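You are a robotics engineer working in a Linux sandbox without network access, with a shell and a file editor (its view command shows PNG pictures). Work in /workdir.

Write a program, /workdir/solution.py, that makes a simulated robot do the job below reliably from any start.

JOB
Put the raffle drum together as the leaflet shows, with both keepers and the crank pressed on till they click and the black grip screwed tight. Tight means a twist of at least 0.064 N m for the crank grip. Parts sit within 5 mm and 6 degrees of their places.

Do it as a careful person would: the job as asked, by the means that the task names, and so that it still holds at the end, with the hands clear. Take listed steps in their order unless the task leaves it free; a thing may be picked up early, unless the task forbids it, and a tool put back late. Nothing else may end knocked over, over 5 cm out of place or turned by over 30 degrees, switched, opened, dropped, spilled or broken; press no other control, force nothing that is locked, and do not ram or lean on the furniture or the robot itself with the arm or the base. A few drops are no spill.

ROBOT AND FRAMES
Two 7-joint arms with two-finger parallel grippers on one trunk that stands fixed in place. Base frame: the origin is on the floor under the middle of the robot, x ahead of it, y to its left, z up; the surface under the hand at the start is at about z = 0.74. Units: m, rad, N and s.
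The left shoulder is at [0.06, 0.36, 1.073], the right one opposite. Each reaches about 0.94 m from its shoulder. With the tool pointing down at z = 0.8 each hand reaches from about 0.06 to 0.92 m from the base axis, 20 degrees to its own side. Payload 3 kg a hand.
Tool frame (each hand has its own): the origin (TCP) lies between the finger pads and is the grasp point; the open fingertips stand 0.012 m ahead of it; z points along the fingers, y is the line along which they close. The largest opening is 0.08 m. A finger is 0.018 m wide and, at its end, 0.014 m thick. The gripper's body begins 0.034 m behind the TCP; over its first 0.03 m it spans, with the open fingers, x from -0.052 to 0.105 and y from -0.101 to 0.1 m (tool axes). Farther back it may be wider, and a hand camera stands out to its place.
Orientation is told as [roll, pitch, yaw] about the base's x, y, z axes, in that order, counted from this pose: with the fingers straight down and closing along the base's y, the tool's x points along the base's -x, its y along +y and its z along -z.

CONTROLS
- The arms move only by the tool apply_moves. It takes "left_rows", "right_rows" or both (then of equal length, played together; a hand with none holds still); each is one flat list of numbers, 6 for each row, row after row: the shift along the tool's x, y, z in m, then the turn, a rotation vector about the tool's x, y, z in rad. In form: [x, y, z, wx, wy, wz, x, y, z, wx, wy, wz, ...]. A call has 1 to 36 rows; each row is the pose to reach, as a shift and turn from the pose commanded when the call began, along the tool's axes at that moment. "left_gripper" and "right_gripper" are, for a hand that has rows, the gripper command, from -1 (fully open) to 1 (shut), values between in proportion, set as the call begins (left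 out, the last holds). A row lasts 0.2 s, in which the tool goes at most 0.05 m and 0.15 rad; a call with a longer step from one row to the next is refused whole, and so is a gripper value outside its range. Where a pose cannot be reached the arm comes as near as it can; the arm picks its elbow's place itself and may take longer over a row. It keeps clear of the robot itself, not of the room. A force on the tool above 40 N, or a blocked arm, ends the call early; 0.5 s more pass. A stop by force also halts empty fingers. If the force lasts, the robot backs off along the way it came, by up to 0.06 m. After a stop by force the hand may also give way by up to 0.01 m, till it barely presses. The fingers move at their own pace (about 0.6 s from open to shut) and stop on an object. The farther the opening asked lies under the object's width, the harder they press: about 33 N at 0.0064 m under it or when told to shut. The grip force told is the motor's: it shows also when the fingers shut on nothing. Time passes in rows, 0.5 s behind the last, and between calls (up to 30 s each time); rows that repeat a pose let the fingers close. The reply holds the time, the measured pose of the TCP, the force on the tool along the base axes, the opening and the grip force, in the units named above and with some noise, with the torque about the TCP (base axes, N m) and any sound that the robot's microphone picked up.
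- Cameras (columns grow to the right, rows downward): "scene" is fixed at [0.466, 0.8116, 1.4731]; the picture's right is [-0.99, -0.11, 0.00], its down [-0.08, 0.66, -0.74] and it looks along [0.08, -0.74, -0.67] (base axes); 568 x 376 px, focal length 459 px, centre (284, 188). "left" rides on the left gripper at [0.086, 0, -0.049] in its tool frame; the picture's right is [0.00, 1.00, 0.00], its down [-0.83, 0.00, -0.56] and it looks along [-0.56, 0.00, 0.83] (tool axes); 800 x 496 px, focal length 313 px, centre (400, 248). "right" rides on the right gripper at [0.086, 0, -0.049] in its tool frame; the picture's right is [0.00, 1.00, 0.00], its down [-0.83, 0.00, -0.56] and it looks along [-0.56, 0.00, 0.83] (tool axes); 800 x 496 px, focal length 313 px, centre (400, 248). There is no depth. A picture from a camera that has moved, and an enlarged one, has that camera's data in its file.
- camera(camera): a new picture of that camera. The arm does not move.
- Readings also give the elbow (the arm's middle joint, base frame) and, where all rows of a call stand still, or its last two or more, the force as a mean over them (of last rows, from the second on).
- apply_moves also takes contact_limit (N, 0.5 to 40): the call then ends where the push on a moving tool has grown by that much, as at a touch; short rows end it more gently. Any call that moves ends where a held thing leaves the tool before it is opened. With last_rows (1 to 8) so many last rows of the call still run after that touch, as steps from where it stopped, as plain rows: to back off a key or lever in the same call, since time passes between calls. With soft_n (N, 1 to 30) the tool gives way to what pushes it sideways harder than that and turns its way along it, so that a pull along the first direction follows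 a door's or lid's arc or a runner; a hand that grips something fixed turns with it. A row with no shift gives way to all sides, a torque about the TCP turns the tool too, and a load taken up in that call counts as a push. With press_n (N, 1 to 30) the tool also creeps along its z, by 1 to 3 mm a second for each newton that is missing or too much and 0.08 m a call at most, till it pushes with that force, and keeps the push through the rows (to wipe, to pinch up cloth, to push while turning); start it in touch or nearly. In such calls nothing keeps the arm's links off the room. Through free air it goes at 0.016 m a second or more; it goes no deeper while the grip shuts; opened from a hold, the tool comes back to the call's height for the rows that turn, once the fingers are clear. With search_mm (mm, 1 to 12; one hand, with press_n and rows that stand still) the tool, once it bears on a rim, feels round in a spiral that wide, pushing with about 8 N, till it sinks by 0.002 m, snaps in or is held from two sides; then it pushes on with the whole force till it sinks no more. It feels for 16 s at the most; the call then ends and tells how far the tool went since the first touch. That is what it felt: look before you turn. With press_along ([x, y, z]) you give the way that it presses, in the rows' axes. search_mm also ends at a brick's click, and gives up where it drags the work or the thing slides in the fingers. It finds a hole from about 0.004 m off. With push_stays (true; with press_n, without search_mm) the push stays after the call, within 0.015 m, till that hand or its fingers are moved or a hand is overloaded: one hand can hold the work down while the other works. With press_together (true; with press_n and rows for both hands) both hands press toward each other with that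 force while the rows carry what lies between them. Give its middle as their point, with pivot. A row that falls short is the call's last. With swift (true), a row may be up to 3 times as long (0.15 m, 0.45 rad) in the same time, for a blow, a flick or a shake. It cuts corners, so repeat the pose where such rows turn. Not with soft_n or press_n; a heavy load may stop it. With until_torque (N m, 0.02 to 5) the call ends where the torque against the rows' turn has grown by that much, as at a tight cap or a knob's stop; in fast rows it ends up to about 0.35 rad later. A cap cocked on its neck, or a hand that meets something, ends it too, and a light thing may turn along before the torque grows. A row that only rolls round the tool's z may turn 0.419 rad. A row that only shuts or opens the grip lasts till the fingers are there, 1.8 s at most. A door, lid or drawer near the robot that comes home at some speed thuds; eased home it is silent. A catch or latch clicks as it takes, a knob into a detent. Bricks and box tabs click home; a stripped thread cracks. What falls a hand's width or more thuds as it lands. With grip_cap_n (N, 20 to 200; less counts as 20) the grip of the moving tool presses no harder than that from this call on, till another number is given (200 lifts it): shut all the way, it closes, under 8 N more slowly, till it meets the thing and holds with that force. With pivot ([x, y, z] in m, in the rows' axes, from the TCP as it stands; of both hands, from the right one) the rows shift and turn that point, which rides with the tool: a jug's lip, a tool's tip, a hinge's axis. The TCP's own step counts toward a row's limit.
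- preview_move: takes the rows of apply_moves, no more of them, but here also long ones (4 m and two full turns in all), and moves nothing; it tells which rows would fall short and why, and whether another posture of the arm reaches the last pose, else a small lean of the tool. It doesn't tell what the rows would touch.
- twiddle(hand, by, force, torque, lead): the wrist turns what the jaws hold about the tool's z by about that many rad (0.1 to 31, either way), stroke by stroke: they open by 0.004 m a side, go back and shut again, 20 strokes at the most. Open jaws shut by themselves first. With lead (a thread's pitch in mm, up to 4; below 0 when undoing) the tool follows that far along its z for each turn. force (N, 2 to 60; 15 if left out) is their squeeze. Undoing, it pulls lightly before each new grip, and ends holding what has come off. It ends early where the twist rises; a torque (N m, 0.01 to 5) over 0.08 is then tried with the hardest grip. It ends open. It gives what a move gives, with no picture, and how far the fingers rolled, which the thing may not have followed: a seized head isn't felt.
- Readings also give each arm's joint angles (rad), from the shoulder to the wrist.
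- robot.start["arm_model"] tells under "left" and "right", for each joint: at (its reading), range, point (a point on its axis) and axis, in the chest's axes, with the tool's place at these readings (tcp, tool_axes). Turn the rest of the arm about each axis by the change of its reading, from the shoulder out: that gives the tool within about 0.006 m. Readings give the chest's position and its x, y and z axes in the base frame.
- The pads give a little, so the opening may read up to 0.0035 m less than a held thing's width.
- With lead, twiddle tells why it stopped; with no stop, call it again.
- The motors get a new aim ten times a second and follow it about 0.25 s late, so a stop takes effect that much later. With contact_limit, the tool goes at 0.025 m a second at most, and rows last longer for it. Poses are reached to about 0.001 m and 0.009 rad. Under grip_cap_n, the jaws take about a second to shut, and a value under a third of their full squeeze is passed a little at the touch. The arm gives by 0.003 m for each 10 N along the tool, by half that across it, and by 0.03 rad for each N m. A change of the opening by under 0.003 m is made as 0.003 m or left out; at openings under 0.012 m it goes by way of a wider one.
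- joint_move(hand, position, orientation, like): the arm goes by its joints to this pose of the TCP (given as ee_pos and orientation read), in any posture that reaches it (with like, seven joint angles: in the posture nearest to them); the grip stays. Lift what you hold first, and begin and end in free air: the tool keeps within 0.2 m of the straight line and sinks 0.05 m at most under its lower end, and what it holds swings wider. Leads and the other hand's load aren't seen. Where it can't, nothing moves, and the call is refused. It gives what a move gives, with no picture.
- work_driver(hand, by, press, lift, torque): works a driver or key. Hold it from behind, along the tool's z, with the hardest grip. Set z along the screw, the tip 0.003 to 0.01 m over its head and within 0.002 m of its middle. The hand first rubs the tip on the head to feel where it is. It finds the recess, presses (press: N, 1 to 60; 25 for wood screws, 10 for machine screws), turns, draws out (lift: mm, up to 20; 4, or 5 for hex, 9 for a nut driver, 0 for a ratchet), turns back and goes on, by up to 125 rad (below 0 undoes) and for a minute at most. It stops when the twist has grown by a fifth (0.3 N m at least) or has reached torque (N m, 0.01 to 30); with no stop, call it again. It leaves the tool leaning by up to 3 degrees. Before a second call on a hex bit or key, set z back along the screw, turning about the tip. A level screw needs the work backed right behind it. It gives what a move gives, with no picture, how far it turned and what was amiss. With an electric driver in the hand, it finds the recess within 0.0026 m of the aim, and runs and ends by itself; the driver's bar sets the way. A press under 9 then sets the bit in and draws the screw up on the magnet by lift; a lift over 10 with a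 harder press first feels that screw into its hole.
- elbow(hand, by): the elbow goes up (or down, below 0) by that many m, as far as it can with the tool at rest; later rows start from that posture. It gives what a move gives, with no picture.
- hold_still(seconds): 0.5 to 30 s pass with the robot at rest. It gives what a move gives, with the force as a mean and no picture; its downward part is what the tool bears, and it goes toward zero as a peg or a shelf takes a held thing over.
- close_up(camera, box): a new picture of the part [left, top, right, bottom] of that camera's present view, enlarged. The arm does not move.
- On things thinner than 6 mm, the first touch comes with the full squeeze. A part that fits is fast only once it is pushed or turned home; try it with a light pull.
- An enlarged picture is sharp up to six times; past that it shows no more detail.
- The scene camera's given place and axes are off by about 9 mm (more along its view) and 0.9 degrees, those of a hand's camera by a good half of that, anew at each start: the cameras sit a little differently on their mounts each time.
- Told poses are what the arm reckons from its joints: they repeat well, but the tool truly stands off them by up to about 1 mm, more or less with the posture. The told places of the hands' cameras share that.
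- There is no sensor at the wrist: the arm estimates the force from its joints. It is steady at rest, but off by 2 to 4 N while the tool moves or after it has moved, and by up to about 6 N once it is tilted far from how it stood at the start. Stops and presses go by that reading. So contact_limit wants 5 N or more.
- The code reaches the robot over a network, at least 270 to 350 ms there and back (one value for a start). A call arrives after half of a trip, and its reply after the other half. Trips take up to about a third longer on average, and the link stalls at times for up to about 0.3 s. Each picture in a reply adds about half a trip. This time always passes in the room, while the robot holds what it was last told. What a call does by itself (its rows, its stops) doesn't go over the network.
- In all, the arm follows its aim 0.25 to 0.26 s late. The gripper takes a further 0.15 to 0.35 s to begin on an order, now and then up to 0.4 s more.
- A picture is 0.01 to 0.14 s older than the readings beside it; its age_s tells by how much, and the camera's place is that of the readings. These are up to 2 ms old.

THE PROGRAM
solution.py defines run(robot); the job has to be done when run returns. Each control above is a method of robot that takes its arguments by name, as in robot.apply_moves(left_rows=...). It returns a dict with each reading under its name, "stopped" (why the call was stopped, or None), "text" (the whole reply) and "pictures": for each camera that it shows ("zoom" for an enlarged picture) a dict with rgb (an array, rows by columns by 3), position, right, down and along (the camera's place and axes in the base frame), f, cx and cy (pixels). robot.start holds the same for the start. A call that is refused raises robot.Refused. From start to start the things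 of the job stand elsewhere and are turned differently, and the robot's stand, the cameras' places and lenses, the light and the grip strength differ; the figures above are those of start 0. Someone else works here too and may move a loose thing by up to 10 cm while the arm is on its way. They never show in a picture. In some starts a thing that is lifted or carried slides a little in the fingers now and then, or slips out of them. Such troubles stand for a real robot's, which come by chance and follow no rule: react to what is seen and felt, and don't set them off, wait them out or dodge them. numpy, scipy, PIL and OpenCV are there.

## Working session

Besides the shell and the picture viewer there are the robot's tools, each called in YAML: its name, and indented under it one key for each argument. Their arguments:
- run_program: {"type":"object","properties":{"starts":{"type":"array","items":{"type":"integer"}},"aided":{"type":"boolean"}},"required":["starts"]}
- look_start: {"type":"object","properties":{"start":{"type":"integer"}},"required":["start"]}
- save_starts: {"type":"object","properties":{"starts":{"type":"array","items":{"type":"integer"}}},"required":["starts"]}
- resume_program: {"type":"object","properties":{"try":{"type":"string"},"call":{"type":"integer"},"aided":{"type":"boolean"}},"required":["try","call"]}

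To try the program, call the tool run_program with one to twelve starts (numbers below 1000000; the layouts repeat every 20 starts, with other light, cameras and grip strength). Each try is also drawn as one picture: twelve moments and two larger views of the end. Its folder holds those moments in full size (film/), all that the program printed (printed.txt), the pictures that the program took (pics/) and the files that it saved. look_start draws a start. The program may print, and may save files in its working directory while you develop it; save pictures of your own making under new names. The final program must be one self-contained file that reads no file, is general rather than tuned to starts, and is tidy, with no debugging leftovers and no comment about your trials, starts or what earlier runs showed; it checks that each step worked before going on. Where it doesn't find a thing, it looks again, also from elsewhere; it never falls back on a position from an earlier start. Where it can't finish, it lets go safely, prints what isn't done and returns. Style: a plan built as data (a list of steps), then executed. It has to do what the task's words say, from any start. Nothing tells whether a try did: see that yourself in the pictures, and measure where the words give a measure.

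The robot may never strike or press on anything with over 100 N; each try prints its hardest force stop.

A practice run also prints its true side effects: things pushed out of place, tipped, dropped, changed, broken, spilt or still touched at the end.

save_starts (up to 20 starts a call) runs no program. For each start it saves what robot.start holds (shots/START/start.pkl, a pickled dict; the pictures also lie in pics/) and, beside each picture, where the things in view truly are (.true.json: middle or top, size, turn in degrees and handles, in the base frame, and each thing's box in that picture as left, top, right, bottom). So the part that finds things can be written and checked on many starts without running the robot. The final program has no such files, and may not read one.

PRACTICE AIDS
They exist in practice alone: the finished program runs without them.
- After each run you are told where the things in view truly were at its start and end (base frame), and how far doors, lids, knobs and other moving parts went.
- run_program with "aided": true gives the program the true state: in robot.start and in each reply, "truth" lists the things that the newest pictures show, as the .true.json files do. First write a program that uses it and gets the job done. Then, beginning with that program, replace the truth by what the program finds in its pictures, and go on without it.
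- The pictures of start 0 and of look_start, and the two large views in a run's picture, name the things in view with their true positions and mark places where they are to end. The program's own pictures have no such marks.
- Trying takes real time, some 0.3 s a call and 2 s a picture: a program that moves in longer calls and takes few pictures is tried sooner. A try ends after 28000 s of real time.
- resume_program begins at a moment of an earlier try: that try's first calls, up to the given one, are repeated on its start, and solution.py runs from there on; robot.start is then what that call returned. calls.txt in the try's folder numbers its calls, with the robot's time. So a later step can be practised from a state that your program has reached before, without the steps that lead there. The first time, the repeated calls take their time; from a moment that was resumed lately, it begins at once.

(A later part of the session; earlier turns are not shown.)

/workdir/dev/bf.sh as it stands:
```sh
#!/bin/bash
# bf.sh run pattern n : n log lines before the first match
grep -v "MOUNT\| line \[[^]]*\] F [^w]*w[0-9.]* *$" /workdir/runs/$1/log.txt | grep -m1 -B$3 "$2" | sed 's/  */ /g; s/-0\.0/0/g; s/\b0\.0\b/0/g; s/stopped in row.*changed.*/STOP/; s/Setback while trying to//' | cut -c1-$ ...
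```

```bash
cd /workdir && cat dev/m8_job.py dev/m9_main.py
```

```text
# ---------------------------------------------------------------- doing the job

KIT = [LEAFLETS, BASES, DRUMS, POSTS, POSTS, SIGNS, RESTS, CRANKS, GRIPS, KEEPERS, KEEPERS]
# Rounds of lookouts for the left hand (x, y, z, pitch and yaw in degrees); the right hand mirrors them.
LOOKOUTS = [[(0.36, 0.22, 1.15, 0, 0), (0.6, 0.22, 1.14, 25, 0)],
            [(0.45, 0.05, 1.1, 25, 0), (0.74, 0.28, 1.14, 10, -80)]]
HANGING, RAISED = 0.0, np.pi
TOUCH = 7
FIRM_PUSH = 34
TIGHT = 0.15


def outline(thing):
    return apply(thing.T, thing.kind.solid.corners)


def assembly(base):
    """The big parts as they will stand on a base with that pose."""
    return [(joint.part.solid, base @ seat) for joint in (MORTISE, SLOT, FORKS) for seat in joint.seats]


class Job:
    """The skills. Each raises a Setback where a check fails, and does nothing where its work is done already."""

    def __init__(self, robot):
        readings = dict(robot.start)
        self.bench = Bench([Arm(robot, name, readings) for name in ("left", "right")], KIT)
        self.planner = Planner(self.bench)
        self.hatch_is_known = self.grip_is_tight = False

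    # ---- getting about

    def let_go(self, arm):
        """Backs out the way the hand came in, keeping hold only of a part that it carries."""
        if arm.grasp and not arm.load:
            grasp, arm.grasp = arm.grasp, None
            arm.jaws(grasp.opening)
        if arm.way_out is not None:
            (entry, way), arm.way_out = arm.way_out, None
            arm.follow([pose(way * max((entry - arm.aim[:3, 3]) @ way, 0)) @ arm.aim], 12 * MM)

    def travel(self, arm, q):
        self.let_go(arm)
        if np.abs(q - arm.q).max() > 0.02:
            for posture in self.planner.way(arm, q):
                arm.swing(posture)

    def park(self, *arms):
        for arm in arms or self.bench.arms:
            self.let_go(arm)
        for arm in arms or self.bench.arms:
            q = self.planner.waiting(arm)
            if np.abs(q - arm.q).max() > 0.2:
                self.travel(arm, q)

    # ---- looking

    def look_round(self, lookouts, points=None, whole=True):
        """Views from the lookouts: of all that is in sight, and enlarged ones of the points."""
        views, enlarged = [], []
        self.park()
        for arm in self.bench.arms:
            for x, y, z, pitch, yaw in lookouts * (arm.load is None):
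                T = pose((x, y * arm.side, z), Z * yaw * DEG * arm.side) @ spin(Y, pitch * DEG) @ DOWN
                self.travel(arm, arm.kin.easiest(T))
                if arm.fix is not None or arm.calibrate():
                    views += [look(self.bench, arm)] if whole else []
                    enlarged += [] if points is None else [look(self.bench, arm, points, zoom=6)]
            self.park(arm)
        return views, enlarged

    def survey(self):
        """Finds all things afresh, from more lookouts where it has to. Returns enlarged views of the base."""
        bench, base, views, site_views = self.bench, self.bench.the(BASES), [], []
        found = False
        for lookouts in LOOKOUTS:
            more = self.look_round(lookouts, None if base.place is None else apply(base.T, SITE))
            views, site_views = views + more[0], site_views + more[1]
            found = all(arm.fix is not None for arm in bench.arms) and find_fixtures(bench, views)
            for part, T in take_stock(bench, views, site_views) if found else []:
                around = [apply(T, part.kind.solid.corners) + 0.025 * way for way in (X, Y, Z, -X, -Y, -Z)]
                _, close = self.look_round(lookouts, np.vstack(around), whole=False)
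                T = examine(part.kind, T, [view.onto(part, *bench.stands()) for view in close])
                if T is not None or not part.joint:
                    part.lay(T)
            if found and bench.placed() == bench.things:
                break
        if not found:
            raise Setback("can't find the base and the leaflet")
        if not bench.top:
            stage(bench, views)
            bench.first_views = views
            bench.top = TableTop(views, [thing.body for thing in bench.placed() if thing.kind is not LEAFLETS])
        self.hatch_is_known = bool(bench.mounted(DRUMS))
        return site_views

    def look_rolling(self, arm, thing):
        """Views of a thing from three sides, taken while the hand rolls by the first turn of a thread."""
        views = [look(self.bench, arm, outline(thing))]
        for _ in range(2):
            arm.roll(FIRST_TURN / 2)
            views.append(look(self.bench, arm, outline(thing)))
        return views

    def must_see(self, thing, views):
        if not locate(thing, views):
            if thing in self.bench.lying():
                thing.lay(None)
            if thing.parent in self.bench.arms:
                self.set_down(thing.parent)
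            raise Setback(f"the {thing.kind.name} isn't where it was")

    def watch(self, arm, *points):
        """A view of the arm's load and the points, by which the load's place in the fingers is corrected."""
        part = arm.load
        for subject in (np.vstack([outline(part), *points]), None):
            view = look(self.bench, arm, subject)
            found = sight_load(part, view)
            if found.score > SEEN_IN_HAND:
                break
        else:
            self.set_down(arm)
        part.place = inv(view.tool) @ found.T
        view.scene[part] = part.body
        if np.any(np.greater(gap(arm.grasp.G, inv(part.place)), (4 * MM, 5 * DEG))):
            arm.grasp = replace(arm.grasp, G=inv(part.place))
            raise Slide(f"the {part.kind.name} keeps sliding in the fingers")
        return view

    # ---- handling parts

    def close_in(self, thing, move):
        """Brings the open fingers to their place on a thing, by sight. Returns the tool's pose for that."""
        bench, arm, grasp = self.bench, move.arm, move.grasp
        self.let_go(arm)
        arm.jaws(grasp.opening)
        self.travel(arm, move.back)
        twin, views = inv(thing.T) @ move.T, []
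        for near in (False, True):
            view = look(bench, arm, outline(thing))
            if in_sight(thing, view):
                views.append(view)
                for count in range(len(views)):
                    self.must_see(thing, views[-count - 1:])
            tool = thing.T @ twin @ grasp.G
            if not near:
                arm.follow([tool @ BACK])
                arm.way_out = arm.aim[:3, 3], -tool[:3, 2]
            if arm.follow([tool @ pose(-d * MM * Z) for d in ([0] if near else [6, 4, 3, 2, 1, 0])], 5 * MM, TOUCH + 2):
                if gap(arm.T, tool)[0] > 4.5 * MM:
                    raise Setback(f"the fingers met something on the way to the {thing.kind.name}")
                arm.follow([arm.aim @ pose(-1 * MM * Z)])
        arm.grasp = grasp
        return tool

    def take(self, thing, move):
        """Grips a thing; returns its place in the fingers."""
        arm, tool = move.arm, self.close_in(thing, move)
        arm.jaws(0)
        if abs(arm.width - move.grasp.width) > 3.5 * MM:
            raise Setback(f"the fingers didn't close squarely on the {thing.kind.name}")
        return pose((inv(arm.T) @ tool)[:3, 3] * (1, 0, 1)) @ inv(move.grasp.G)

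    def pick(self, part, move):
        arm = move.arm
        self.park(self.bench.other(arm))
        part.place = self.take(part, move)
        part.parent, arm.load, arm.way_out = arm, part, (arm.aim[:3, 3] + move.lift, unit(move.lift))
        self.let_go(arm)

    def hand_over(self, part, move):
        giver, taker = move.detail.arm, move.arm
        self.park(taker)
        self.travel(giver, move.detail.at)
        self.watch(giver)
        giver.follow([move.detail.T @ inv(part.place)])
        part.T = move.T
        part.place = self.take(part, move)
        part.parent, taker.load, giver.load, taker.way_out = taker, part, None, None
        giver.way_out = (giver.aim @ BACK)[:3, 3], -giver.aim[:3, 2]
        self.park(giver)

    def put(self, part, move):
        arm = move.arm
        self.park(self.bench.other(arm))
        self.travel(arm, move.lifted)
        self.watch(arm)
        tool = move.T @ inv(part.place)
        arm.follow([pose(part.kind.lift * Z) @ tool])
        arm.way_out = arm.aim[:3, 3], Z
        if arm.follow([pose(5 * MM * Z) @ tool], 5 * MM, TOUCH):
            raise Setback(f"something lies where the {part.kind.name} was to be put")
        arm.follow([pose(-0.5 * MM * Z) @ tool], 1 * MM, TOUCH)
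        part.lay(move.T)
        self.release(arm)

    def set_down(self, arm):
        """Lowers a part that is held amiss till it touches the table, and lets go of it."""
        part, move = arm.load, needed(self.planner.landing(arm), f"put the {arm.load.kind.name} down")
        self.park(self.bench.other(arm))
        self.travel(arm, move.lifted)
        arm.follow([pose((TABLE + 13 * MM - arm.aim[2, 3]) * Z) @ arm.aim], 3 * MM, TOUCH)
        part.lay(None)
        self.release(arm)
        raise Setback(f"the {part.kind.name} was held amiss and has been put down")

    def release(self, arm):
        arm.load, arm.way_out = None, ((arm.aim @ BACK)[:3, 3], -arm.aim[:3, 2])
        self.let_go(arm)

    def seat(self, part, move):
        """Lines a part up with its seat by sight, slides it on and fastens it."""
        bench, arm, (joint, host, seat) = self.bench, move.arm, move.detail
        twin, depth = inv(host.T @ seat) @ move.T, joint.depth * MM
        self.park(bench.other(arm))
        self.travel(arm, move.lifted)
        if joint.steadied:
            self.steady(bench.other(arm), joint)

        def tool_at(height, offset=(0, 0)):
            return host.T @ seat @ pose((*offset, height)) @ twin @ inv(part.place)

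        views, clicks = [], arm.clicks
        for height in (depth + 8 * MM, depth + 3 * MM):
            views.append(self.watch(arm, apply(host.T @ seat, part.kind.solid.corners)))
            if joint.fastening == "thread" and len(views) == 1:
                views = self.look_rolling(arm, host)
                arm.roll(-FIRST_TURN)
            self.must_see(host, views)
            if joint.guide:
                aim_at_guide(joint, host, seat, views)
            arm.way_out = arm.way_out or (arm.aim[:3, 3], move.T[:3, 2])
            arm.follow([tool_at(self.height(part, host, seat))])
            if arm.follow([tool_at(height)], 5 * MM, TOUCH):
                raise Setback(f"the {part.kind.name} met something on the way to its place")
        lag = pose(turn=(inv(arm.T) @ arm.aim)[:3, :3])
        for offset in feeling(joint, apply(inv(host.T @ seat), views[-1].camera[:3, 3])):
            arm.follow([tool_at(depth + 3 * MM, offset) @ lag])
            arm.follow([tool_at(-3 * MM, offset) @ lag], 1.5 * MM, TOUCH - 1)
            entered = self.height(part, host, seat) < joint.short * MM or arm.clicks > clicks
            if entered and (joint.fastening != "thread" or self.start_thread(arm, host, seat)):
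                break
            arm.follow([tool_at(depth + 3 * MM, offset) @ lag])
        else:
            raise Setback(f"the {part.kind.name} doesn't go in")
        if joint.fastening == "click":
            self.press_home(arm, -move.T[:3, 2], clicks)
        part.parent, part.place, part.joint, part.seat = host, seat, joint, seat
        self.release(arm)
        self.must_see(part, [look(bench, arm, outline(part))])

    def height(self, part, host, seat):
        return (inv(host.T @ seat) @ part.T)[2, 3]

    def press_home(self, arm, way, clicks_before):
        for _ in range(20):
            if arm.clicks == clicks_before and arm.resistance(way) < FIRM_PUSH:
                arm.follow([pose(1.5 * MM * way) @ arm.aim])
        arm.follow([pose(way * ((arm.T - arm.aim)[:3, 3] @ way)) @ arm.aim], 3 * MM)
        if arm.clicks == clicks_before:
            raise Setback("no click was heard")

    def start_thread(self, arm, host, seat):
        """Gives the held part its first turn; takes that back if the part then proves not to be on the thread."""
        self.grip_is_tight = False
        arm.follow([arm.aim @ pose(2 * MM * Z)])
        locate(host, self.look_rolling(arm, host))
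        started = self.height(arm.load, host, seat) < STUD.short * MM
        if not started:
            arm.roll(-FIRST_TURN)
        return started

    def bring(self, part, joint=None, zone=(), slides=6):
        """Takes a part to a seat of the joint, or else to a free spot outside the zone."""
        for move in needed(self.planner.route(part, joint, zone), f"move the {part.kind.name}"):
            try:
                getattr(self, move.action)(part, move)
            except Slide:
                if not slides:
                    raise
                return self.bring(part, joint, zone, slides - 1)
            except Setback:
                self.bench.mishaps[move.arm, move.grasp] += 1
                raise

    def steady(self, arm, joint):
        if arm.grasp in (POST_HOLDS if joint is SQUARE else DRUM_HOLDS):
            return
        move = needed(self.planner.hold(arm, joint, self.planner.obstacles()), "steady the drum")
        if joint is SQUARE:
            self.take(move.detail, move)
            return
        self.close_in(move.detail, move)
        if not arm.follow([pose(-0.022 * Z) @ arm.aim], 1.5 * MM, TOUCH - 1):
            raise Setback("the fingertips don't feel the drum")
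        arm.follow([pose(-6 * MM * Z) @ arm.aim], 2 * MM)
        self.must_see(move.detail, [look(self.bench, arm, outline(move.detail))])

    # ---- making room

    def put_aside(self, parts, zone=()):
        for part in parts:
            if self.planner.route(part, keep_out=zone):
                self.bring(part, zone=zone)

    def empty_hands(self, but=None):
        """Puts down all that is held but parts of one kind; tells whether there was anything."""
        arms = [arm for arm in self.bench.arms if arm.load and arm.load.kind is not but]
        for arm in arms:
            self.put_aside([arm.load])
            if arm.load:
                self.set_down(arm)
        return bool(arms)

    def fish_out(self, kind):
        """Picks up a part that its usual grasps can't get at; tells whether there was one that could be had."""
        for part in [] if self.planner.at_hand(kind) else self.bench.spare(kind):
            if move := cheapest(self.planner.fishing(part, self.planner.obstacles(part))):
                self.pick(part, move)
                return True
        return False

    def clear_site(self):
        if not self.bench.mounted():
            zone = assembly(self.bench.the(BASES).T)
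            self.put_aside([part for part in self.planner.in_the_way(zone) if part.kind is not POSTS], zone)

    def make_room(self, joint):
        """Leads the base by a post to where both hands can get at the joint."""
        bench, planner = self.bench, self.planner
        movable = [part for part in bench.lying() if part.kind is not SIGNS]
        while True:
            path = needed(planner.base_path(joint, movable), f"get at the place of the {joint.part.name}")
            zone = [(BASE, T) for T in path[1:]] + assembly(path[-1])
            in_the_way = [part for part in planner.in_the_way(zone) if part in movable]
            stuck = [part for part in in_the_way if not planner.route(part, keep_out=zone)]
            if not stuck:
                break
            movable = [part for part in movable if part not in stuck]
        self.put_aside(in_the_way, zone)
        move = needed(planner.drag(path), "move the base")
        arm, base, (post, path) = move.arm, bench.the(BASES), move.detail
        self.park(bench.other(arm))
        self.take(post, move)
        hold = inv(base.T) @ pose(0.5 * MM * Z) @ arm.aim
        try:
            if arm.follow([T @ hold for T in path], 5 * MM, 20):
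                raise Setback("the base met something")
        finally:
            moved = arm.T @ inv(hold)
            base.T = pose((*moved[:2, 3], base.T[2, 3]), Z * heading(moved[:, 0]))
            self.release(arm)
        self.survey()

    # ---- the steps of the plan

    def mount(self, joint):
        bench = self.bench
        while bench.free_seats(joint):
            if not bench.spare(joint.part):
                raise Setback(f"can't find the {joint.part.name}")
            self.empty_hands(but=joint.part)
            for _ in range(5):
                if self.planner.ready(joint):
                    break
                if not (self.empty_hands() or self.fish_out(joint.part)):
                    self.make_room(joint)
            if joint is STUD:
                self.turn_crank(RAISED, 12 * DEG)
            self.bring(needed(self.planner.part_for(joint), f"bring the {joint.part.name} to its place"), joint)

    def find_hatch(self):
        if not self.hatch_is_known:
            self.survey()

    def crank_short_of(self, goal):
        """The angle by which the crank has yet to turn."""
        up = (inv(self.bench.the(BASES).T) @ self.bench.the(CRANKS).T)[:3, 1]
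        return wrap(goal - np.arctan2(-up[1], up[2]))

    def turn_crank(self, goal, tolerance=3 * DEG):
        bench, planner = self.bench, self.planner
        drum, crank = bench.the(DRUMS), bench.the(CRANKS)
        angle_to_go = partial(self.crank_short_of, goal)
        if abs(angle_to_go()) < tolerance:
            return
        self.empty_hands()
        fixed = planner.obstacles(crank, *bench.mounted(GRIPS), *bench.lying())
        move = needed(cheapest(planner.turning(arm, crank.T, angle_to_go(), fixed) for arm in bench.arms),
                      "turn the crank")
        sweep = [body for T in rolling(crank.T @ move.grasp.G, -move.detail)
                 for back in (pose(), BACK) for body in gripper(T @ back, move.grasp.opening)]
        self.put_aside([part for part in bench.lying() if Obstacles().with_bodies(sweep).gap_to([part.body]) < 0.01],
                       sweep)
        self.take(crank, move)
        self.park(bench.other(move.arm))
        angle = move.detail + wrap(angle_to_go() - move.detail)
        centring = pose(-drum.place[0, 3] * drum.T[:3, 0])
        move.arm.follow(rolling(centring @ move.arm.aim, -angle))
        drum.T = centring @ drum.T @ spin(X, angle)

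    def tighten(self):
        if self.grip_is_tight:
            return
        bench, planner = self.bench, self.planner
        self.turn_crank(RAISED, 30 * DEG)
        grip = bench.the(GRIPS)
        move = needed(cheapest(planner.seating(arm, GRIPS.grasps[0], STUD, grip.T, planner.obstacles(grip))
                               for arm in bench.arms), "get at the grip")
        arm = move.arm
        self.steady(bench.other(arm), STUD)
        self.take(grip, move)

        def comes_tight(by):
            reply = arm.call(arm.robot.twiddle, hand=arm.name, by=by, force=20, torque=TIGHT, lead=1)
            arm.aim = arm.T
            return "twist" in (reply["stopped"] or "")

        for _ in range(3):
            self.grip_is_tight = comes_tight(25) and comes_tight(2)
            if self.grip_is_tight:
                return
            arm.jaws(0)
            arm.follow([arm.aim @ pose(3 * MM * Z)], 1 * MM, TOUCH)
        raise Setback("the grip doesn't come tight")

    def inspect(self):
        """Looks the whole drum over, with the hands clear of it."""
        views = self.survey()
        for part in (thing for thing in self.bench.things if thing.kind in JOINT_OF):
            if not (part.joint and locate(part, views)):
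                raise Setback(f"the {part.kind.name} isn't in its place")
            off = twist(inv(part.seat) @ part.place)
            if np.linalg.norm(off[:3]) > 4 * MM or np.linalg.norm(off[3:]) > 5 * DEG:
                raise Setback(f"the {part.kind.name} sits askew")


def needed(plan, purpose):
    if not plan:
        raise Setback(f"found no way to {purpose}")
    return plan


def feeling(joint, eye):
    """The offsets at which a part is tried on its seat. Sight is least sure along the line to the eye."""
    grid = np.array(list(itertools.product(range(-5, 6), repeat=2))) * joint.catch * 1.5 * MM
    return grid[np.argsort(np.linalg.norm(grid @ turns(2, heading(eye))[:2, :2] * (1, 1.5), axis=1))[:29]]


# ---------------------------------------------------------------- the plan

@dataclass(eq=False)
class Step:
    text: str
    skill: object
    arguments: tuple = ()


PLAN = [
    Step("find the parts", Job.survey),
    Step("move parts that would be shut in away from the base", Job.clear_site),
    Step("stand both posts in the base", Job.mount, (MORTISE,)),
    Step("set the sign in its slot", Job.mount, (SLOT,)),
    Step("lay the drum in the forks", Job.mount, (FORKS,)),
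    Step("press both keepers on till they click", Job.mount, (FORK_TOP,)),
    Step("see which side of the drum the hatch is on", Job.find_hatch),
    Step("press the crank on till it clicks", Job.mount, (SQUARE,)),
    Step("start the grip on the crank's stud", Job.mount, (STUD,)),
    Step("screw the grip tight", Job.tighten),
    Step("let the crank hang down", Job.turn_crank, (HANGING,)),
    Step("check the drum with the hands clear", Job.inspect),
]
TRIES = 8


def run(robot):
    """Works through the plan. After a setback it looks round afresh and goes on with what isn't done."""
    job, setbacks, reached = Job(robot), [], 0
    while all(setbacks.count(step) < TRIES for step in PLAN):
        try:
            for number, step in enumerate(PLAN):
                reached = max(reached, number)
                step.skill(job, *step.arguments)
            print("The raffle drum is put together.")
            return
        except (Setback, robot.Refused) as setback:
            print(f"Setback while trying to {step.text}: {setback}.")
            setbacks.append(step)
    for clear_up in (job.empty_hands, job.empty_hands, *(partial(job.park, arm) for arm in job.bench.arms)):
        try:
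            clear_up()
        except (Setback, robot.Refused) as setback:
            print(f"Setback while letting go: {setback}.")
    print("Not done: " + "; ".join(step.text for step in PLAN[reached:]) + ".")
```

```bash
cd /workdir && cat dev/m6_plan.py
```

```text
# ---------------------------------------------------------------- planning moves

BACK = pose((0, 0, -0.07))
FIRST_TURN = 4.4


@dataclass
class Obstacles:
    """Placed solids, each with the berth that it is given, and balls (x, y, z, radius)."""
    bodies: list = field(default_factory=list)
    balls: np.ndarray = field(default_factory=lambda: np.zeros((0, 4)))

    def with_bodies(self, bodies):
        return Obstacles(self.bodies + [(*body, 0) for body in bodies], self.balls)

    def with_arm(self, arm, q, opening):
        hand = [(*body, 8 * MM) for body in gripper(arm.kin.tool(q), opening)]
        return Obstacles(self.bodies + hand, np.vstack([self.balls, arm.kin.balls(q) + (0, 0, 0, 0.015)]))

    def gap_to(self, bodies, enough=0.03):
        for solid, T in bodies:
            for other, S, berth in self.bodies:
                berth += 2 * MM * (solid is PALM)
                enough = clearance(solid, T, other, S, enough + berth) - berth
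                if enough < 0:
                    return enough
            enough = np.min(solid.distance(apply(inv(T), self.balls[:, :3])) - self.balls[:, 3], initial=enough)
        return enough

    def gap_to_balls(self, balls):
        centres, radii = balls[:, :3], balls[:, 3]
        gaps = [centres[:, 2] - TABLE - TableTop.CLUTTER]
        gaps += [solid.distance(apply(inv(T), centres)) - berth for solid, T, berth in self.bodies]
        gaps += [np.linalg.norm(centres - ball[:3], axis=1) - ball[3] for ball in self.balls]
        return np.min(np.array(gaps) - radii)


@dataclass(eq=False)
class Move:
    """A hand's visit to a part at the pose T, with its postures there, drawn back empty, and shifted by `lift`."""
    arm: Arm
    grasp: Grasp
    T: np.ndarray
    cost: float
    at: np.ndarray
    back: np.ndarray
    lifted: np.ndarray = None
    lift: np.ndarray = None
    action: str = None
    detail: object = None

    def meant(self, action, detail=None, cost=0.0):
        return replace(self, action=action, detail=detail, cost=self.cost + cost)


def cheapest(moves):
    return min(filter(None, moves), key=lambda move: move.cost, default=None)


class Bench:
    """What is known of the table, the things on it and the two arms."""

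    def __init__(self, arms, kinds):
        self.arms = arms
        self.things = [Thing(kind) for kind in kinds]
        self.top, self.first_views = None, []
        self.mishaps = Counter()

    def the(self, kind):
        return next(thing for thing in self.things if thing.kind is kind)

    def placed(self):
        return [thing for thing in self.things if thing.place is not None]

    def lying(self):
        """The parts that lie loose."""
        return [thing for thing in self.placed() if thing.kind.grasps and thing.parent is None]

    def stands(self):
        """The flat things that a part may have come to lie on since the start."""
        return [self.the(BASES), self.the(RESTS)] if self.top else []

    def spare(self, kind):
        return [thing for thing in self.placed() if thing.kind is kind and not thing.joint]

    def mounted(self, kind=None):
        return [thing for thing in self.things if thing.joint and kind in (None, thing.kind)]

    def free_seats(self, joint):
        return [(host, seat) for host in self.things if host.kind is joint.host for seat in joint.seats
                if not any(thing.parent is host and thing.seat is seat for thing in self.things)]

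    def other(self, arm):
        return self.arms[arm is self.arms[0]]

    def over_table(self, bodies):
        points = np.vstack([apply(T, solid.probes) for solid, T in bodies])
        return np.min(self.top.height(points) if self.top else points[:, 2] - TABLE)


class Planner:
    """Finds moves that keep `leeway` (rad) in the joints and a `berth` round all that isn't being worked on."""

    def __init__(self, bench, leeway=0.07, berth=2 * MM):
        self.bench, self.leeway, self.berth = bench, leeway, berth

    def obstacles(self, *ignored):
        def berth(thing):
            return 0 if thing.joint else self.berth + 10 * MM * (thing.kind is LEAFLETS)
        return Obstacles([(*thing.body, berth(thing)) for thing in self.bench.placed() if thing not in ignored])

    def reach(self, arm, grasp, T, obstacles, lift=None, roll=0.0, floor=0.0):
        """The visit with that grasp, during which the part moves by `lift` or the tool rolls; None if it can't be."""
        kin, tool = arm.kin, T @ grasp.G
        if np.linalg.norm(tool[:3, 3] - kin.shoulder) > 1 or tool[2, 2] > 0.3:
            return None
        Q = kin.postures(tool, self.leeway)
        rolled = Q + np.eye(7)[6] * roll * kin.signs[6]
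        fits = kin.leeway(rolled) > self.leeway
        if not fits.any():
            return None
        Q, strain = Q[fits], np.maximum(kin.strain(Q[fits]), kin.strain(rolled[fits]))
        ends = [tool @ BACK] + ([] if lift is None else [pose(lift) @ tool])
        room = 0.012
        for P in [tool, *(blend(tool, end, share) for end in ends for share in (0.25, 0.55, 1)),
                  *rolling(tool, roll), *rolling(ends[-1], roll)]:
            hand = gripper(P, grasp.opening)
            if self.bench.over_table(hand) < floor + 0.8 * MM or (room := obstacles.gap_to(hand, room)) < 0:
                return None
        for i in np.argsort(strain)[::8][:6]:
            postures = [Q[i]] + [kin.nearest(end, Q[i], self.leeway) for end in ends]
            if all(q is not None and obstacles.gap_to_balls(kin.balls(q)) > 5 * MM for q in postures):
                distrust = 4 * max(self.bench.mishaps[arm, grasp] - 1, 0)
                return Move(arm, grasp, T, strain[i] + grasp.cost + 1 - room / 0.012 + distrust, *postures, lift=lift)

    def lifting(self, kind, T, holds, obstacles):
        """The visits that lift a loose part from T, or lay it there: straight up, or off a seat it has dropped on."""
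        seats = [host.T @ seat for host, seat in self.bench.free_seats(JOINT_OF[kind]) if host.joint]
        lift = kind.lift * next((S[:3, 2] for S in seats if gap(S, T)[0] < 0.02), Z)
        floor = min(self.bench.over_table([(kind.solid, T)]), 0)
        return (self.reach(*hold, T @ twin, obstacles, lift, floor=floor) for hold in holds for twin in kind.twins)

    def picks(self, part, obstacles):
        return self.lifting(part.kind, part.T, itertools.product(self.bench.arms, part.kind.grasps), obstacles)

    def at_hand(self, kind):
        """Whether a part of that kind is held, or lies where one of its usual grasps gets at it."""
        return any(part.parent or any(self.picks(part, self.obstacles(part))) for part in self.bench.spare(kind))

    def fishing(self, part, obstacles):
        """The visits that draw a part out of a tight spot, with any grasp that fits."""
        floor = min(self.bench.over_table([part.body]), 0)

        @cache
        def comes_free(lift):
            shifted = [(part.kind.solid, pose(np.multiply(lift, share)) @ part.T) for share in (0.2, 0.4, 0.7, 1)]
            return Obstacles([(solid, T, -2 * MM) for solid, T, _ in obstacles.bodies]).gap_to(shifted) > 0

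        for grasp in MAKESHIFT_GRASPS.get(part.kind, []):
            lifts = [part.kind.lift * Z, 0.01 * Z - 0.07 * (part.T @ grasp.G)[:3, 2]]
            lift = next((lift for lift in lifts if comes_free(tuple(lift.round(4)))), None)
            if lift is not None:
                yield from (self.reach(arm, grasp, part.T, obstacles, lift, floor=floor) for arm in self.bench.arms)

    def seating(self, arm, grasp, joint, S, obstacles):
        """The visit that puts a part on the seat at S."""
        lift = S[:3, 2] * (joint.depth * MM + joint.part.lift)
        if joint.fastening == "thread":
            return cheapest(self.reach(arm, grasp, S @ spin(Z, a * DEG), obstacles, lift, FIRST_TURN)
                            for a in range(0, 360, 15))
        return cheapest(self.reach(arm, grasp, S @ twin, obstacles, lift) for twin in joint.part.twins)

    def hold(self, arm, joint, obstacles):
        """The visit that steadies the work: the far post is held against the crank's push, and fingertips on top
        of the drum keep it from turning with the grip."""
        if joint is SQUARE:
            thing = min(self.bench.mounted(POSTS), key=lambda post: post.seat[0, 3])
            T, grasps = thing.T, self.post_holds(thing)
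        else:
            thing = self.bench.the(DRUMS)
            T, grasps = upright(thing.T), DRUM_HOLDS
        move = cheapest(self.reach(arm, grasp, T, obstacles) for grasp in grasps)
        return move and move.meant("hold", thing)

    def post_holds(self, post):
        """The grasps for a standing post; the pads have to stay under its keeper."""
        capped = any(keeper.parent is post for keeper in self.bench.mounted(KEEPERS))
        return [grasp for grasp in POST_HOLDS if not capped or grasp.G[2, 3] < 0.103]

    def turning(self, arm, crank, angle, obstacles):
        """The visit that turns the crank by its hub; near a half turn it may go either way round."""
        angles = [a for a in (angle, angle - np.copysign(2 * np.pi, angle)) if abs(a) < 3.8]
        moves = [(self.reach(arm, grasp, crank, obstacles, roll=-a), a) for grasp in CRANK_HOLDS for a in angles]
        return cheapest(move.meant("turn", a) for move, a in moves if move)

    def landing(self, arm):
        """The visit that lowers the arm's load, however it is held, onto a free spot."""
        part, obstacles = arm.load, self.obstacles(arm.load)
        solid, moves = part.kind.solid, []
        for spot in self.spots(part, ()):
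            T = pose((*spot[:2, 3], 0), Z * heading(spot[:, 1])) @ DOWN
            below = -min(apply(T @ part.place, solid.corners)[:, 2].min(), -13 * MM)
            moves.append(self.reach(arm, replace(arm.grasp, G=inv(part.place)),
                                    pose((TABLE + below) * Z) @ T @ part.place, obstacles, (0.03 + solid.radius) * Z))
        return cheapest(moves)

    def waiting(self, arm):
        """The posture in which an arm is out of the way; with a load it stays low over the bare table."""
        if arm.load:
            top, obstacles = self.bench.top, self.obstacles(arm.load)
            space = top.space([thing.body for thing in self.bench.placed() if thing is not arm.load])
            for y, z, x in itertools.product((0.45, 0.35, 0.25), (0.92, 1.0), (0.45, 0.55, 0.65)):
                T = pose((x, y * arm.side, z)) @ DOWN
                bodies = gripper(T, arm.width) + [(arm.load.kind.solid, T @ arm.load.place)]
                if (space[tuple(top.cells(T[:3, 3]))] > 0.05 and len(arm.kin.postures(T))
                        and min(obstacles.gap_to(bodies), self.bench.over_table(bodies)) >= 0.03):
                    return arm.kin.easiest(T)
        return arm.parked

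    def workable(self, joint):
        """Whether a seat is within reach with the base where it is (and, for the crank, all that follows)."""
        bench = self.bench
        fixed = self.obstacles(*bench.spare(joint.part), *bench.lying(), bench.the(CRANKS))

        def seats(arm, joint, poses):
            return any(self.seating(arm, grasp, joint, S, fixed)
                       for S in poses for grasp in joint.part.grasps if grasp.final)

        def serves(arm):
            if joint.steadied:
                raised = bench.the(BASES).T @ FORKS.seats[0] @ spin(X, np.pi) @ SQUARE.seats[0]
                if not (self.turning(arm, raised, np.pi, fixed) and seats(arm, STUD, [raised @ STUD.seats[0]])
                        and all(self.hold(bench.other(arm), held, fixed) for held in {joint, STUD})):
                    return False
            return joint is STUD or seats(arm, joint, [host.T @ seat for host, seat in bench.free_seats(joint)])

        return any(map(serves, bench.arms))

    def in_the_way(self, bodies):
        """The lying parts that these bodies would touch or make hard to pick up."""
        now, zone = self.obstacles(*self.bench.lying()), Obstacles().with_bodies(bodies)

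        def shut_in(part):
            easy, hard = (cheapest(self.picks(part, around)) for around in (now, now.with_bodies(bodies)))
            return easy is not None and (hard is None or hard.cost > easy.cost + 1.5)

        return [part for part in self.bench.lying()
                if part.kind is not SIGNS and (zone.gap_to([part.body]) < 0.012 or shut_in(part))]

    def part_for(self, joint):
        """A part that can be brought to the joint, if possible the one nearest to the base; None if there is none."""
        base = self.bench.the(BASES)
        parts = sorted(self.bench.spare(joint.part), key=lambda part: (not part.parent, gap(part.T, base.T)[0]))
        return next((part for part in parts if self.route(part, joint)), None)

    def ready(self, joint):
        """Whether the joint can be made without moving the base."""
        judge = Planner(self.bench, 0.16, 4 * MM) if joint is SQUARE else Planner(self.bench, 0.1)
        return self.at_hand(joint.part) and judge.workable(joint) and (joint is STUD or bool(self.part_for(joint)))

    def spots(self, thing, keep_out):
        """Poses in which a part could be laid down, on bare table and well apart from all else."""
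        top, solid = self.bench.top, thing.kind.solid
        others = [other.body for other in self.bench.placed() if other is not thing]
        spare = top.space(others + list(keep_out)) - solid.radius
        merit = spare.clip(max=0.06) - 0.2 * np.linalg.norm(top.grid - (0.48, 0), axis=2)
        merit[spare < 0.012] = -np.inf
        for _ in range(6):
            if np.isfinite(merit.max()):
                spot = top.grid[np.unravel_index(merit.argmax(), merit.shape)]
                merit[np.linalg.norm(top.grid - spot, axis=2) < 0.09] = -np.inf
                for rest, yaw in itertools.product(thing.kind.rests, range(0, 360, 45)):
                    if apply(rest, solid.corners)[:, 2].min() < 1 * MM:
                        yield pose((*spot, TABLE), Z * yaw * DEG) @ rest

    def route(self, thing, joint=None, keep_out=()):
        """The cheapest picks, hand-overs and put-downs that bring a part to a seat, or else out of the way."""
        bench, kind = self.bench, thing.kind
        obstacles = self.obstacles(thing)
        holds = list(itertools.product(bench.arms, kind.grasps))
        places = [thing.T, *self.spots(thing, keep_out)]
        meetings = [[pose((max(0.46, bench.top.front + 0.13), y, z), turns(2, yaw * DEG) @ R @ turns(1, lean * DEG))
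                     for yaw in (0, 45) for R in Rotation.create_group("O").as_matrix()]
                    for y, z, lean in ((0, 0.94, 0), (0, 1.05, 0), (0, 1, 45), (-0.12, 0.96, 0), (0.12, 0.96, 0),
                                       (0, 1.13, 0), (0, 1.1, 45))]

        @cache
        def offers(hold, meeting):
            moves = (self.reach(*hold, P, obstacles) for P in meetings[meeting]
                     if obstacles.gap_to([(kind.solid, P)]) > 0.02)
            return list(filter(None, moves))

        def passes(mover, stayer):
            """Whether one arm can come and go while the other stays."""
            crowd = Obstacles().with_arm(stayer.arm, stayer.at, stayer.grasp.width)
            return all(crowd.gap_to_balls(mover.arm.kin.balls(q)) > 0
                       for q in (mover.at, *np.linspace(mover.back, mover.arm.parked, 10)))

        def hand_over(giver, taker):
            twins = [twin for twin in kind.twins if fit_together(giver[1], taker[1], twin)]
            best = None
            for meeting in range(len(meetings) if twins else 0):
                pairs = [(given, self.reach(*taker, given.T @ twin, obstacles))
                         for given in offers(giver, meeting) for twin in twins]
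                best = cheapest([best] + [taken.meant("hand_over", given, given.cost + 0.4 * meeting)
                                          for given, taken in pairs
                                          if taken and passes(taken, given) and passes(given, taken)])
                if best and best.cost < giver[1].cost + taker[1].cost + 3.5 + 0.4 * meeting:
                    break
            return best

        def visit(action, hold, place):
            move = cheapest(self.lifting(kind, places[place], [hold], obstacles.with_bodies(keep_out if place else ())))
            return move and move.meant(action)

        def seat(hold):
            moves = [(self.seating(*hold, joint, host.T @ S, obstacles), (joint, host, S))
                     for host, S in bench.free_seats(joint)]
            return cheapest(move.meant("seat", where) for move, where in moves if move)

        steadied = {arm: self.hold(bench.other(arm), joint, obstacles) for arm in bench.arms if joint and joint.steadied}
        start = (thing.parent, thing.parent.grasp) if thing.parent else 0
        endings = {hold: seat(hold) for hold in filter(None, [start, *holds]) if joint and hold[1].final
                   and (not joint.steadied or steadied[hold[0]])}
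        endings = {hold: move for hold, move in endings.items() if move}

        def still_to_pay(state):
            if not joint:
                return 0
            return endings[state].cost if state in endings else min(m.cost for m in endings.values()) + (
                1.5 if isinstance(state, int) else 6)

        def options(state):
            """The next states, each with its toll, the least that its move may cost, and the search for that."""
            if isinstance(state, int):
                return [(hold, 0, 1.5 + hold[1].cost, partial(visit, "pick", hold, state)) for hold in holds]
            return ([(hold, 3, 3 + hold[1].cost + state[1].cost, partial(hand_over, state, hold))
                     for hold in holds if hold[0] is not state[0]]
                    + [(place, 4, 1.5, partial(visit, "put", state, place)) for place in range(1, len(places))])

        order, done = itertools.count(), set()
        queue = [(0, 0, 0, start, [], None)]
        while queue and (endings or not joint):
            _, _, cost, state, moves, search_move = heapq.heappop(queue)
            if state in done:
                continue
            if search_move:
                least, move = search_move[0], search_move[1]()
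                if move:
                    cost += max(move.cost, least)
                    heapq.heappush(queue, (cost + still_to_pay(state), -next(order), cost, state, moves + [move], None))
                continue
            if state is None or not joint and isinstance(state, int) and state > 0:
                return moves
            done.add(state)
            if state in endings:
                heapq.heappush(queue, (cost + endings[state].cost, -next(order), 0, None, moves + [endings[state]], None))
            for after, toll, least, look_for in options(state):
                heapq.heappush(queue, (cost + toll + least + still_to_pay(after), next(order), cost + toll, after,
                                       moves, (least, look_for)))

    def base_path(self, joint, movable):
        """The cheapest way to slide the base over bare table to where the joint can be made with ease."""
        bench, top = self.bench, self.bench.top
        base = bench.the(BASES)
        start, stride = base.T, 4
        fixed = [thing for thing in bench.placed() if thing.parent is None and thing not in (base, *movable)]
        cell = top.cells(start[:3, 3])
        thinned = np.s_[cell[0] % stride::stride, cell[1] % stride::stride]

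        def space_round_base(things):
            space, layers = top.space([thing.body for thing in things]), []
            for k in range(18):
                shape = top.footprint([(BASE, pose((*top.grid[40, 40], 0), start[:3, :3]) @ spin(Z, k * 10 * DEG))])
                layers.append(cv2.erode(space, shape[:81, :81].astype(np.uint8))[thinned])
            return np.array(layers * 2)

        free, centres = space_round_base(fixed), top.grid[thinned] - top.grid[tuple(cell)] + start[:2, 3]
        origin = (0, *(cell // stride))
        toll = 1 + (0.035 - free).clip(min=0) ** 2 * 1e4 + 2 * (space_round_base(movable) < np.minimum(free, 0.02))
        toll[(free < min(0.01, max(free[origin], top.CELL))) | (np.abs(centres[..., 1]) > 0.35)
             | (centres[..., 0] > max(0.74, start[0, 3] + 0.02))] = np.inf
        toll[origin] = 1
        nodes, edges = np.arange(toll.size).reshape(toll.shape), []
        for step in list(itertools.product((-1, 0, 1), repeat=3))[:13]:
            weight = (toll + np.roll(toll, step, (0, 1, 2))) * np.linalg.norm(np.multiply(step, (1.2, 1, 1)))
            edges.append(np.array([weight, nodes, np.roll(nodes, step, (0, 1, 2))])[:, np.isfinite(weight)])
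        weights, *ends = np.hstack(edges)
        costs, before = dijkstra(coo_matrix((weights, np.array(ends, int)), (toll.size,) * 2), directed=False,
                                 indices=nodes[origin], return_predecessors=True)

        def place(node):
            k, i, j = np.unravel_index(node, toll.shape)
            return pose((*centres[i, j], start[2, 3]), start[:3, :3]) @ spin(Z, k * 10 * DEG)

        goals = nodes[:, origin[1] % 2::2, origin[2] % 2::2].ravel()
        goals = sorted(goals[np.isfinite(costs[goals])], key=lambda node: costs[node] + 6 * toll.flat[node])
        shut_in = bench.spare(joint.part) if joint.part is SIGNS or not self.at_hand(joint.part) else []
        picks = []
        for part in shut_in:
            apart = self.obstacles(part, base, *bench.mounted())
            moves = list(filter(None, self.picks(part, apart))) or list(filter(None, self.fishing(part, apart)))
            picks += [(part, move) for move in moves[::len(moves) // 30 + 1]]

        def frees_part(judge):
            return any(judge.reach(move.arm, move.grasp, move.T, judge.obstacles(part), move.lift, floor=-np.inf)
                       for part, move in picks)

        try:
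            for judge in (Planner(bench, 0.28, 12 * MM), Planner(bench, 0.18, 5 * MM), Planner(bench, 0.1)):
                for goal in goals[1:600]:
                    base.T = place(goal)
                    if (not shut_in or frees_part(judge)) and judge.workable(joint):
                        return [place(node) for node in traced(before, goal)]
        finally:
            base.T = start

    def drag(self, path):
        """The visit to a post by which the base can be led farthest along the path."""
        bench, moves = self.bench, []
        base = bench.the(BASES)
        others = self.obstacles(base, *bench.mounted())
        holds = [(post, grasp) for post in bench.mounted(POSTS) for grasp in self.post_holds(post)]
        for arm, (post, grasp) in itertools.product(bench.arms, holds):
            move = self.reach(arm, grasp, post.T, self.obstacles(post))
            q, count = move and move.at, 0
            while q is not None and count + 1 < len(path):
                tool = path[count + 1] @ post.place @ grasp.G
                q = arm.kin.nearest(tool, q, 0.2)
                if (q is None or arm.kin.nearest(tool @ BACK, q, 0.15) is None
                        or min(others.gap_to(gripper(tool, grasp.opening)), others.gap_to_balls(arm.kin.balls(q))) < 0.008):
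                    break
                count += 1
            if count:
                moves.append(move.meant("drag", (post, path[1:count + 1]), -5 * count))
        return cheapest(moves)

    def way(self, arm, goal):
        """Postures through which the arm can swing to the goal, clear of all else."""
        bench, kin, other = self.bench, arm.kin, self.bench.other(arm)
        obstacles = self.obstacles(arm.load).with_arm(other, other.q, other.width)
        space = arm.load and bench.top.space([])
        sags = [] if not arm.load else [0, 15 * DEG] if arm.load.kind is DRUMS else [0]

        def room(q):
            tool = kin.tool(q)
            bodies = gripper(tool, arm.width) + [(arm.load.kind.solid, tool @ spin(Y, sag) @ arm.load.place)
                                                 for sag in sags]
            return min(obstacles.gap_to(bodies), bench.over_table(bodies), obstacles.gap_to_balls(kin.balls(q)))

        def inland(q):
            return space[tuple(bench.top.cells(kin.tool(q)[:3, 3]))] if arm.load else 0

        def escapes(q):
            """Postures with the tool raised, drawn back or drawn to the arm's own side."""
            T = kin.tool(q)
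            rises = [max(height - T[2, 3], 0) * Z for height in (0.93, 1.03, 1.15)]
            inward = 0.15 * (kin.shoulder - T[:3, 3]) * (1, 1, 0)
            shifts = rises + [rises[1] + inward, rises[2] + inward, -0.1 * T[:3, 2], 0.25 * arm.side * Y]
            postures = (kin.nearest(pose(shift) @ T, q) for shift in shifts if shift.any())
            return [posture for posture in postures if posture is not None]

        ends = [(q, 0.7 * room(q) - 1 * MM) for q in (arm.q, goal)]
        least_inland = 0.8 * min(inland(arm.q), inland(goal), 0.1)
        stations = [arm.q, goal, arm.parked, *escapes(arm.q), *escapes(goal)]
        near_ends = len(stations)
        stations = np.array(stations + [station for q in np.linspace(arm.q, goal, 5)[1:-1] for station in escapes(q)])

        def lack(q):
            """The room that is lacking; a load that strays from over the bare table counts as a little."""
            wanted = min(0.025, *(gap + 0.04 * np.abs(q - end).max() for end, gap in ends))
            return max(wanted - room(q), 0.5 * MM * (inland(q) < least_inland))

        @cache
        def blocked(i, j, bearable):
            count = int(np.abs(stations[j] - stations[i]) @ (12, 12, 10, 10, 6, 6, 4)) + 2
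            return any(lack(q) > bearable for q in np.linspace(stations[i], stations[j], count)[1:-1])

        for bearable, count in itertools.product((0, 1 * MM, 8 * MM, 16 * MM), (near_ends, len(stations))):
            lengths = np.linalg.norm(stations[:count] - stations[:count, None], axis=2) + 0.3
            lengths[:, [lack(q) > bearable and i > 1 for i, q in enumerate(stations[:count])]] = 0
            while way := traced(dijkstra(lengths, indices=0, return_predecessors=True)[1], 1)[1:]:
                leg = next((leg for leg in zip([0] + way, way) if blocked(*leg, bearable)), None)
                if leg is None:
                    return stations[way]
                lengths[leg] = 0
        raise Setback(f"the {arm.name} arm has no clear way")


def traced(before, goal):
    """The nodes that lead to the goal, given each node's predecessor."""
    return (traced(before, before[goal]) if before[goal] >= 0 else []) + [goal]


def fit_together(first, second, twin):
    """Whether two hands can hold one part with these grasps, and each can come and go while the other holds."""
    grasps = [(first, first.G), (second, twin @ second.G)]
    return all(Obstacles().with_bodies(gripper(G, holding.width)).gap_to(
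        gripper(blend(H, H @ BACK, share), moving.opening)) > 3 * MM
        for (holding, G), (moving, H) in (grasps, grasps[::-1]) for share in (0, 0.3, 0.6, 1))
```

```bash
cd /workdir && W=150 dev/bf.sh 030_start126 "sits askew" 14; echo ----; W=150 dev/bf.sh 030_start127 "sits askew" 10; echo ---; W=250 dev/bf.sh 030_start127 "refused a move" 8; echo ---;  W=150 dev/bf.sh 030_start135 "no clear way" 8; echo ---;  W=150 dev/bf.sh 030_start122 "met something" 8
```

```text
1053.5 sight base [102, 104, 106, 108] 0.84/0.58 [0 0.1 -0.1 | 0 0 0] 
1053.5 sight post [102, 104, 106, 108] 0.81/0.41 [-2.1 -1.2 0.1 | -0.4 0.3 0.7] seat[0.3 0.8 0.1 | -0.1 -0.3 0.1]
1053.5 sight base [102, 104, 106, 108] 0.84/0.58 [0 0 0 | 0 0 0] 
1053.5 sight sign [102, 104, 106, 108] 0.90/0.67 [-1.1 -0.7 1.6 | -0.4 0 -0.1] seat[-2.9 0 0.7 | -0.2 -0.1 0.3]
1053.5 sight base [102, 104, 106, 108] 0.84/0.58 [0 0 0 | 0 0 0] 
1053.5 sight drum [102, 104, 106, 108] 0.76/0.85 [-0.1 -0.1 0.4 | -0.1 0 0] seat[-0.3 0.3 2.4 | 1.3 0 0.1]
1053.5 sight crank [102, 104, 106, 108] 0.83/0.73 [-0.2 0.1 -0.5 | 0 0 -0.1] seat[-0.6 0 0.4 | -0.2 0 -1.6]
1053.5 sight base [102, 104, 106, 108] 0.84/0.58 [0 0 0 | 0 0 0] 
1053.5 sight drum [102, 104, 106, 108] 0.76/0.85 [0 0 0 | 0 0 0] seat[-0.3 0.3 2.4 | 1.3 0 0.1]
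1053.5 sight crank [102, 104, 106, 108] 0.83/0.73 [0 0 0 | 0 0 0] seat[-0.6 0 0.4 | -0.2 0 -1.6]
1053.5 sight grip [102, 104, 106, 108] 0.80/0.70 [0 0 -0.1 | 0 0 0] seat[0 0 -2.0 | 0 0 0]
1053.5 sight base [102, 104, 106, 108] 0.84/0.58 [0 0 0 | 0 0 0] 
1053.5 sight post [102, 104, 106, 108] 0.82/0.41 [0 0 0 | 0 0 0] seat[0.3 0.8 0.1 | -0.1 -0.2 0.1]
1053.5 sight keeper [102, 104, 106, 108] 0.78/1.00 [-0.2 -0.7 1.9 | 0.2 -0.3 -0.4] seat[-1.3 -1.8 3.7 | 0.8 -1.1 0]
1053.5 PRINT  check the drum with the hands clear: the keeper sits askew.
----
1169.1 sight post [114, 116, 118, 120] 0.97/0.52 [0.1 -0.1 -0.1 | 0 0 0] seat[0.4 -0.7 0.1 | 0.3 -0.6 0.4]
1169.1 sight base [114, 116, 118, 120] 0.87/0.55 [0 0 0 | 0 0 0] 
1169.1 sight sign [114, 116, 118, 120] 0.90/0.55 [0.1 0 0 | 0.1 0 -0.1] seat[1.4 -0.4 -0.1 | -0.1 -0.4 -0.2]
1169.1 sight base [114, 116, 118, 120] 0.87/0.55 [0 0 0 | 0 0 0] 
1169.1 sight drum [114, 116, 118, 120] 0.78/0.90 [0 0 -0.1 | 0 0 0] seat[-2.0 -0.7 -0.3 | -0.4 0 0.1]
1169.1 sight crank [114, 116, 118, 120] 0.66/0.76 [0 0 0 | 0 0 0] seat[-1.3 -0.8 -0.3 | 0.1 0 -0.2]
1169.1 sight base [114, 116, 118, 120] 0.88/0.55 [0 0 0 | 0 0 0] 
1169.1 sight drum [114, 116, 118, 120] 0.78/0.90 [0 0 0 | 0 0 0] seat[-2.0 -0.7 -0.3 | -0.4 0 0.1]
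1169.1 sight crank [114, 116, 118, 120] 0.79/0.74 [-0.3 -0.8 -0.5 | 0.4 -0.1 -8.6] seat[-1.6 -1.6 -0.8 | 0.5 -0.1 -8.8]
1169.1 sight grip [114, 116, 118, 120] 0.98/0.76 [7.9 1.0 0.8 | 0 0.1 0] seat[7.8 0.9 0.1 | 0.1 0.1 0]
1169.1 PRINT  check the drum with the hands clear: the grip sits askew.
---
 524.9 sight keeper [62] 1.00/1.00 [0.2 -0.2 0.3 | 0 0 0] 
 524.9 sight keeper [61, 62] 0.98/1.00 [-0.1 0.1 -0.1 | 0 0 0] 
 526.6 . l touch [0 0.1 0.4 | -0.1 -0.1 -0.1] F [0.8, 0.2, 1.4] w49.5 
 528.1 . l jaws [0.1 -0.1 0.4 | -0.1 -0.1 -0.1] F [0.8, 0.3, 1.5] w35.5 
 529.9 SEAT keeper left g[0] c0.6 at[0.5, 004, 0.879]
 532.8 refused it found no way there; nothing moved
 534.8 refused it found no way there; nothing moved
 534.8 refused it found no way there; nothing moved
 534.8 PRINT  press both keepers on till they click: the left arm refused a move.
---
1043.9 . r touch [-0.7 0.3 -0.4 | 0 0 0] F [0.9, 1.1, -3.1] w39.5 
1045.5 . r jaws [-0.8 0.3 -0.5 | 0 0 0] F [0.8, 1.2, -2.5] w23.8 
1107.7 . r twiddle [-1.7 0.1 0.1 | -0.4 -0.8 58.0] F [1.1, 0.1, -2.9] w37.6 the twist at the wrist rose to the torque asked for ['fingers rolled: 14.5
1120.7 . r twiddle [0.2 0.7 -0.1 | 0 0 3.4] F [2.1, 2.2, -3.1] w37.6 the twist at the wrist rose to the torque asked for ['fingers rolled: 0.035', 'st
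1120.7 TURN_CRANK 0
1120.7 TAKE crank left g[] c2.0 at[0.596, 0.084, 0.865]
1121.9 . l jaws [-0.7 -0.8 -5.9 | 0.3 0 0] F [0.8, 1.4, -0.1] w30.6 
1126.0 . l jaws [-0.5 -0.3 -5.6 | 0.3 0 0] F [0.9, 2.0, -1.1] w33.4 
1126.0 PRINT  let the crank hang down: the left arm has no clear way.
---
 33.1 search keeper [0.44, 0.177, 0.742] True
 33.1 search keeper [0.584, 0.387, 0.742] True
 33.1 BRING post post
 33.1 PICK post right g[5] c0.8 at[0.697, -0.153, 0.747]
 33.1 TAKE post right g[5] c0.8 at[0.697, -0.153, 0.747]
 51.9 . r jaws [-0.1 0.1 -0.1 | -0.1 0 -0.1] F [1.2, 0.2, -0.2] w62.0 
 57.9 sight post [4] 0.94/1.00 [0.4 0.8 2.1 | -0.1 0 0] 
 63.3 . r touch [0.6 -0.6 -9.1 | 0 0 -0.1] F [1.3, -0.7, 1.6] w62.0 STOP
 63.3 PRINT  stand both posts in the base: the fingers met something on the way to the post.
```

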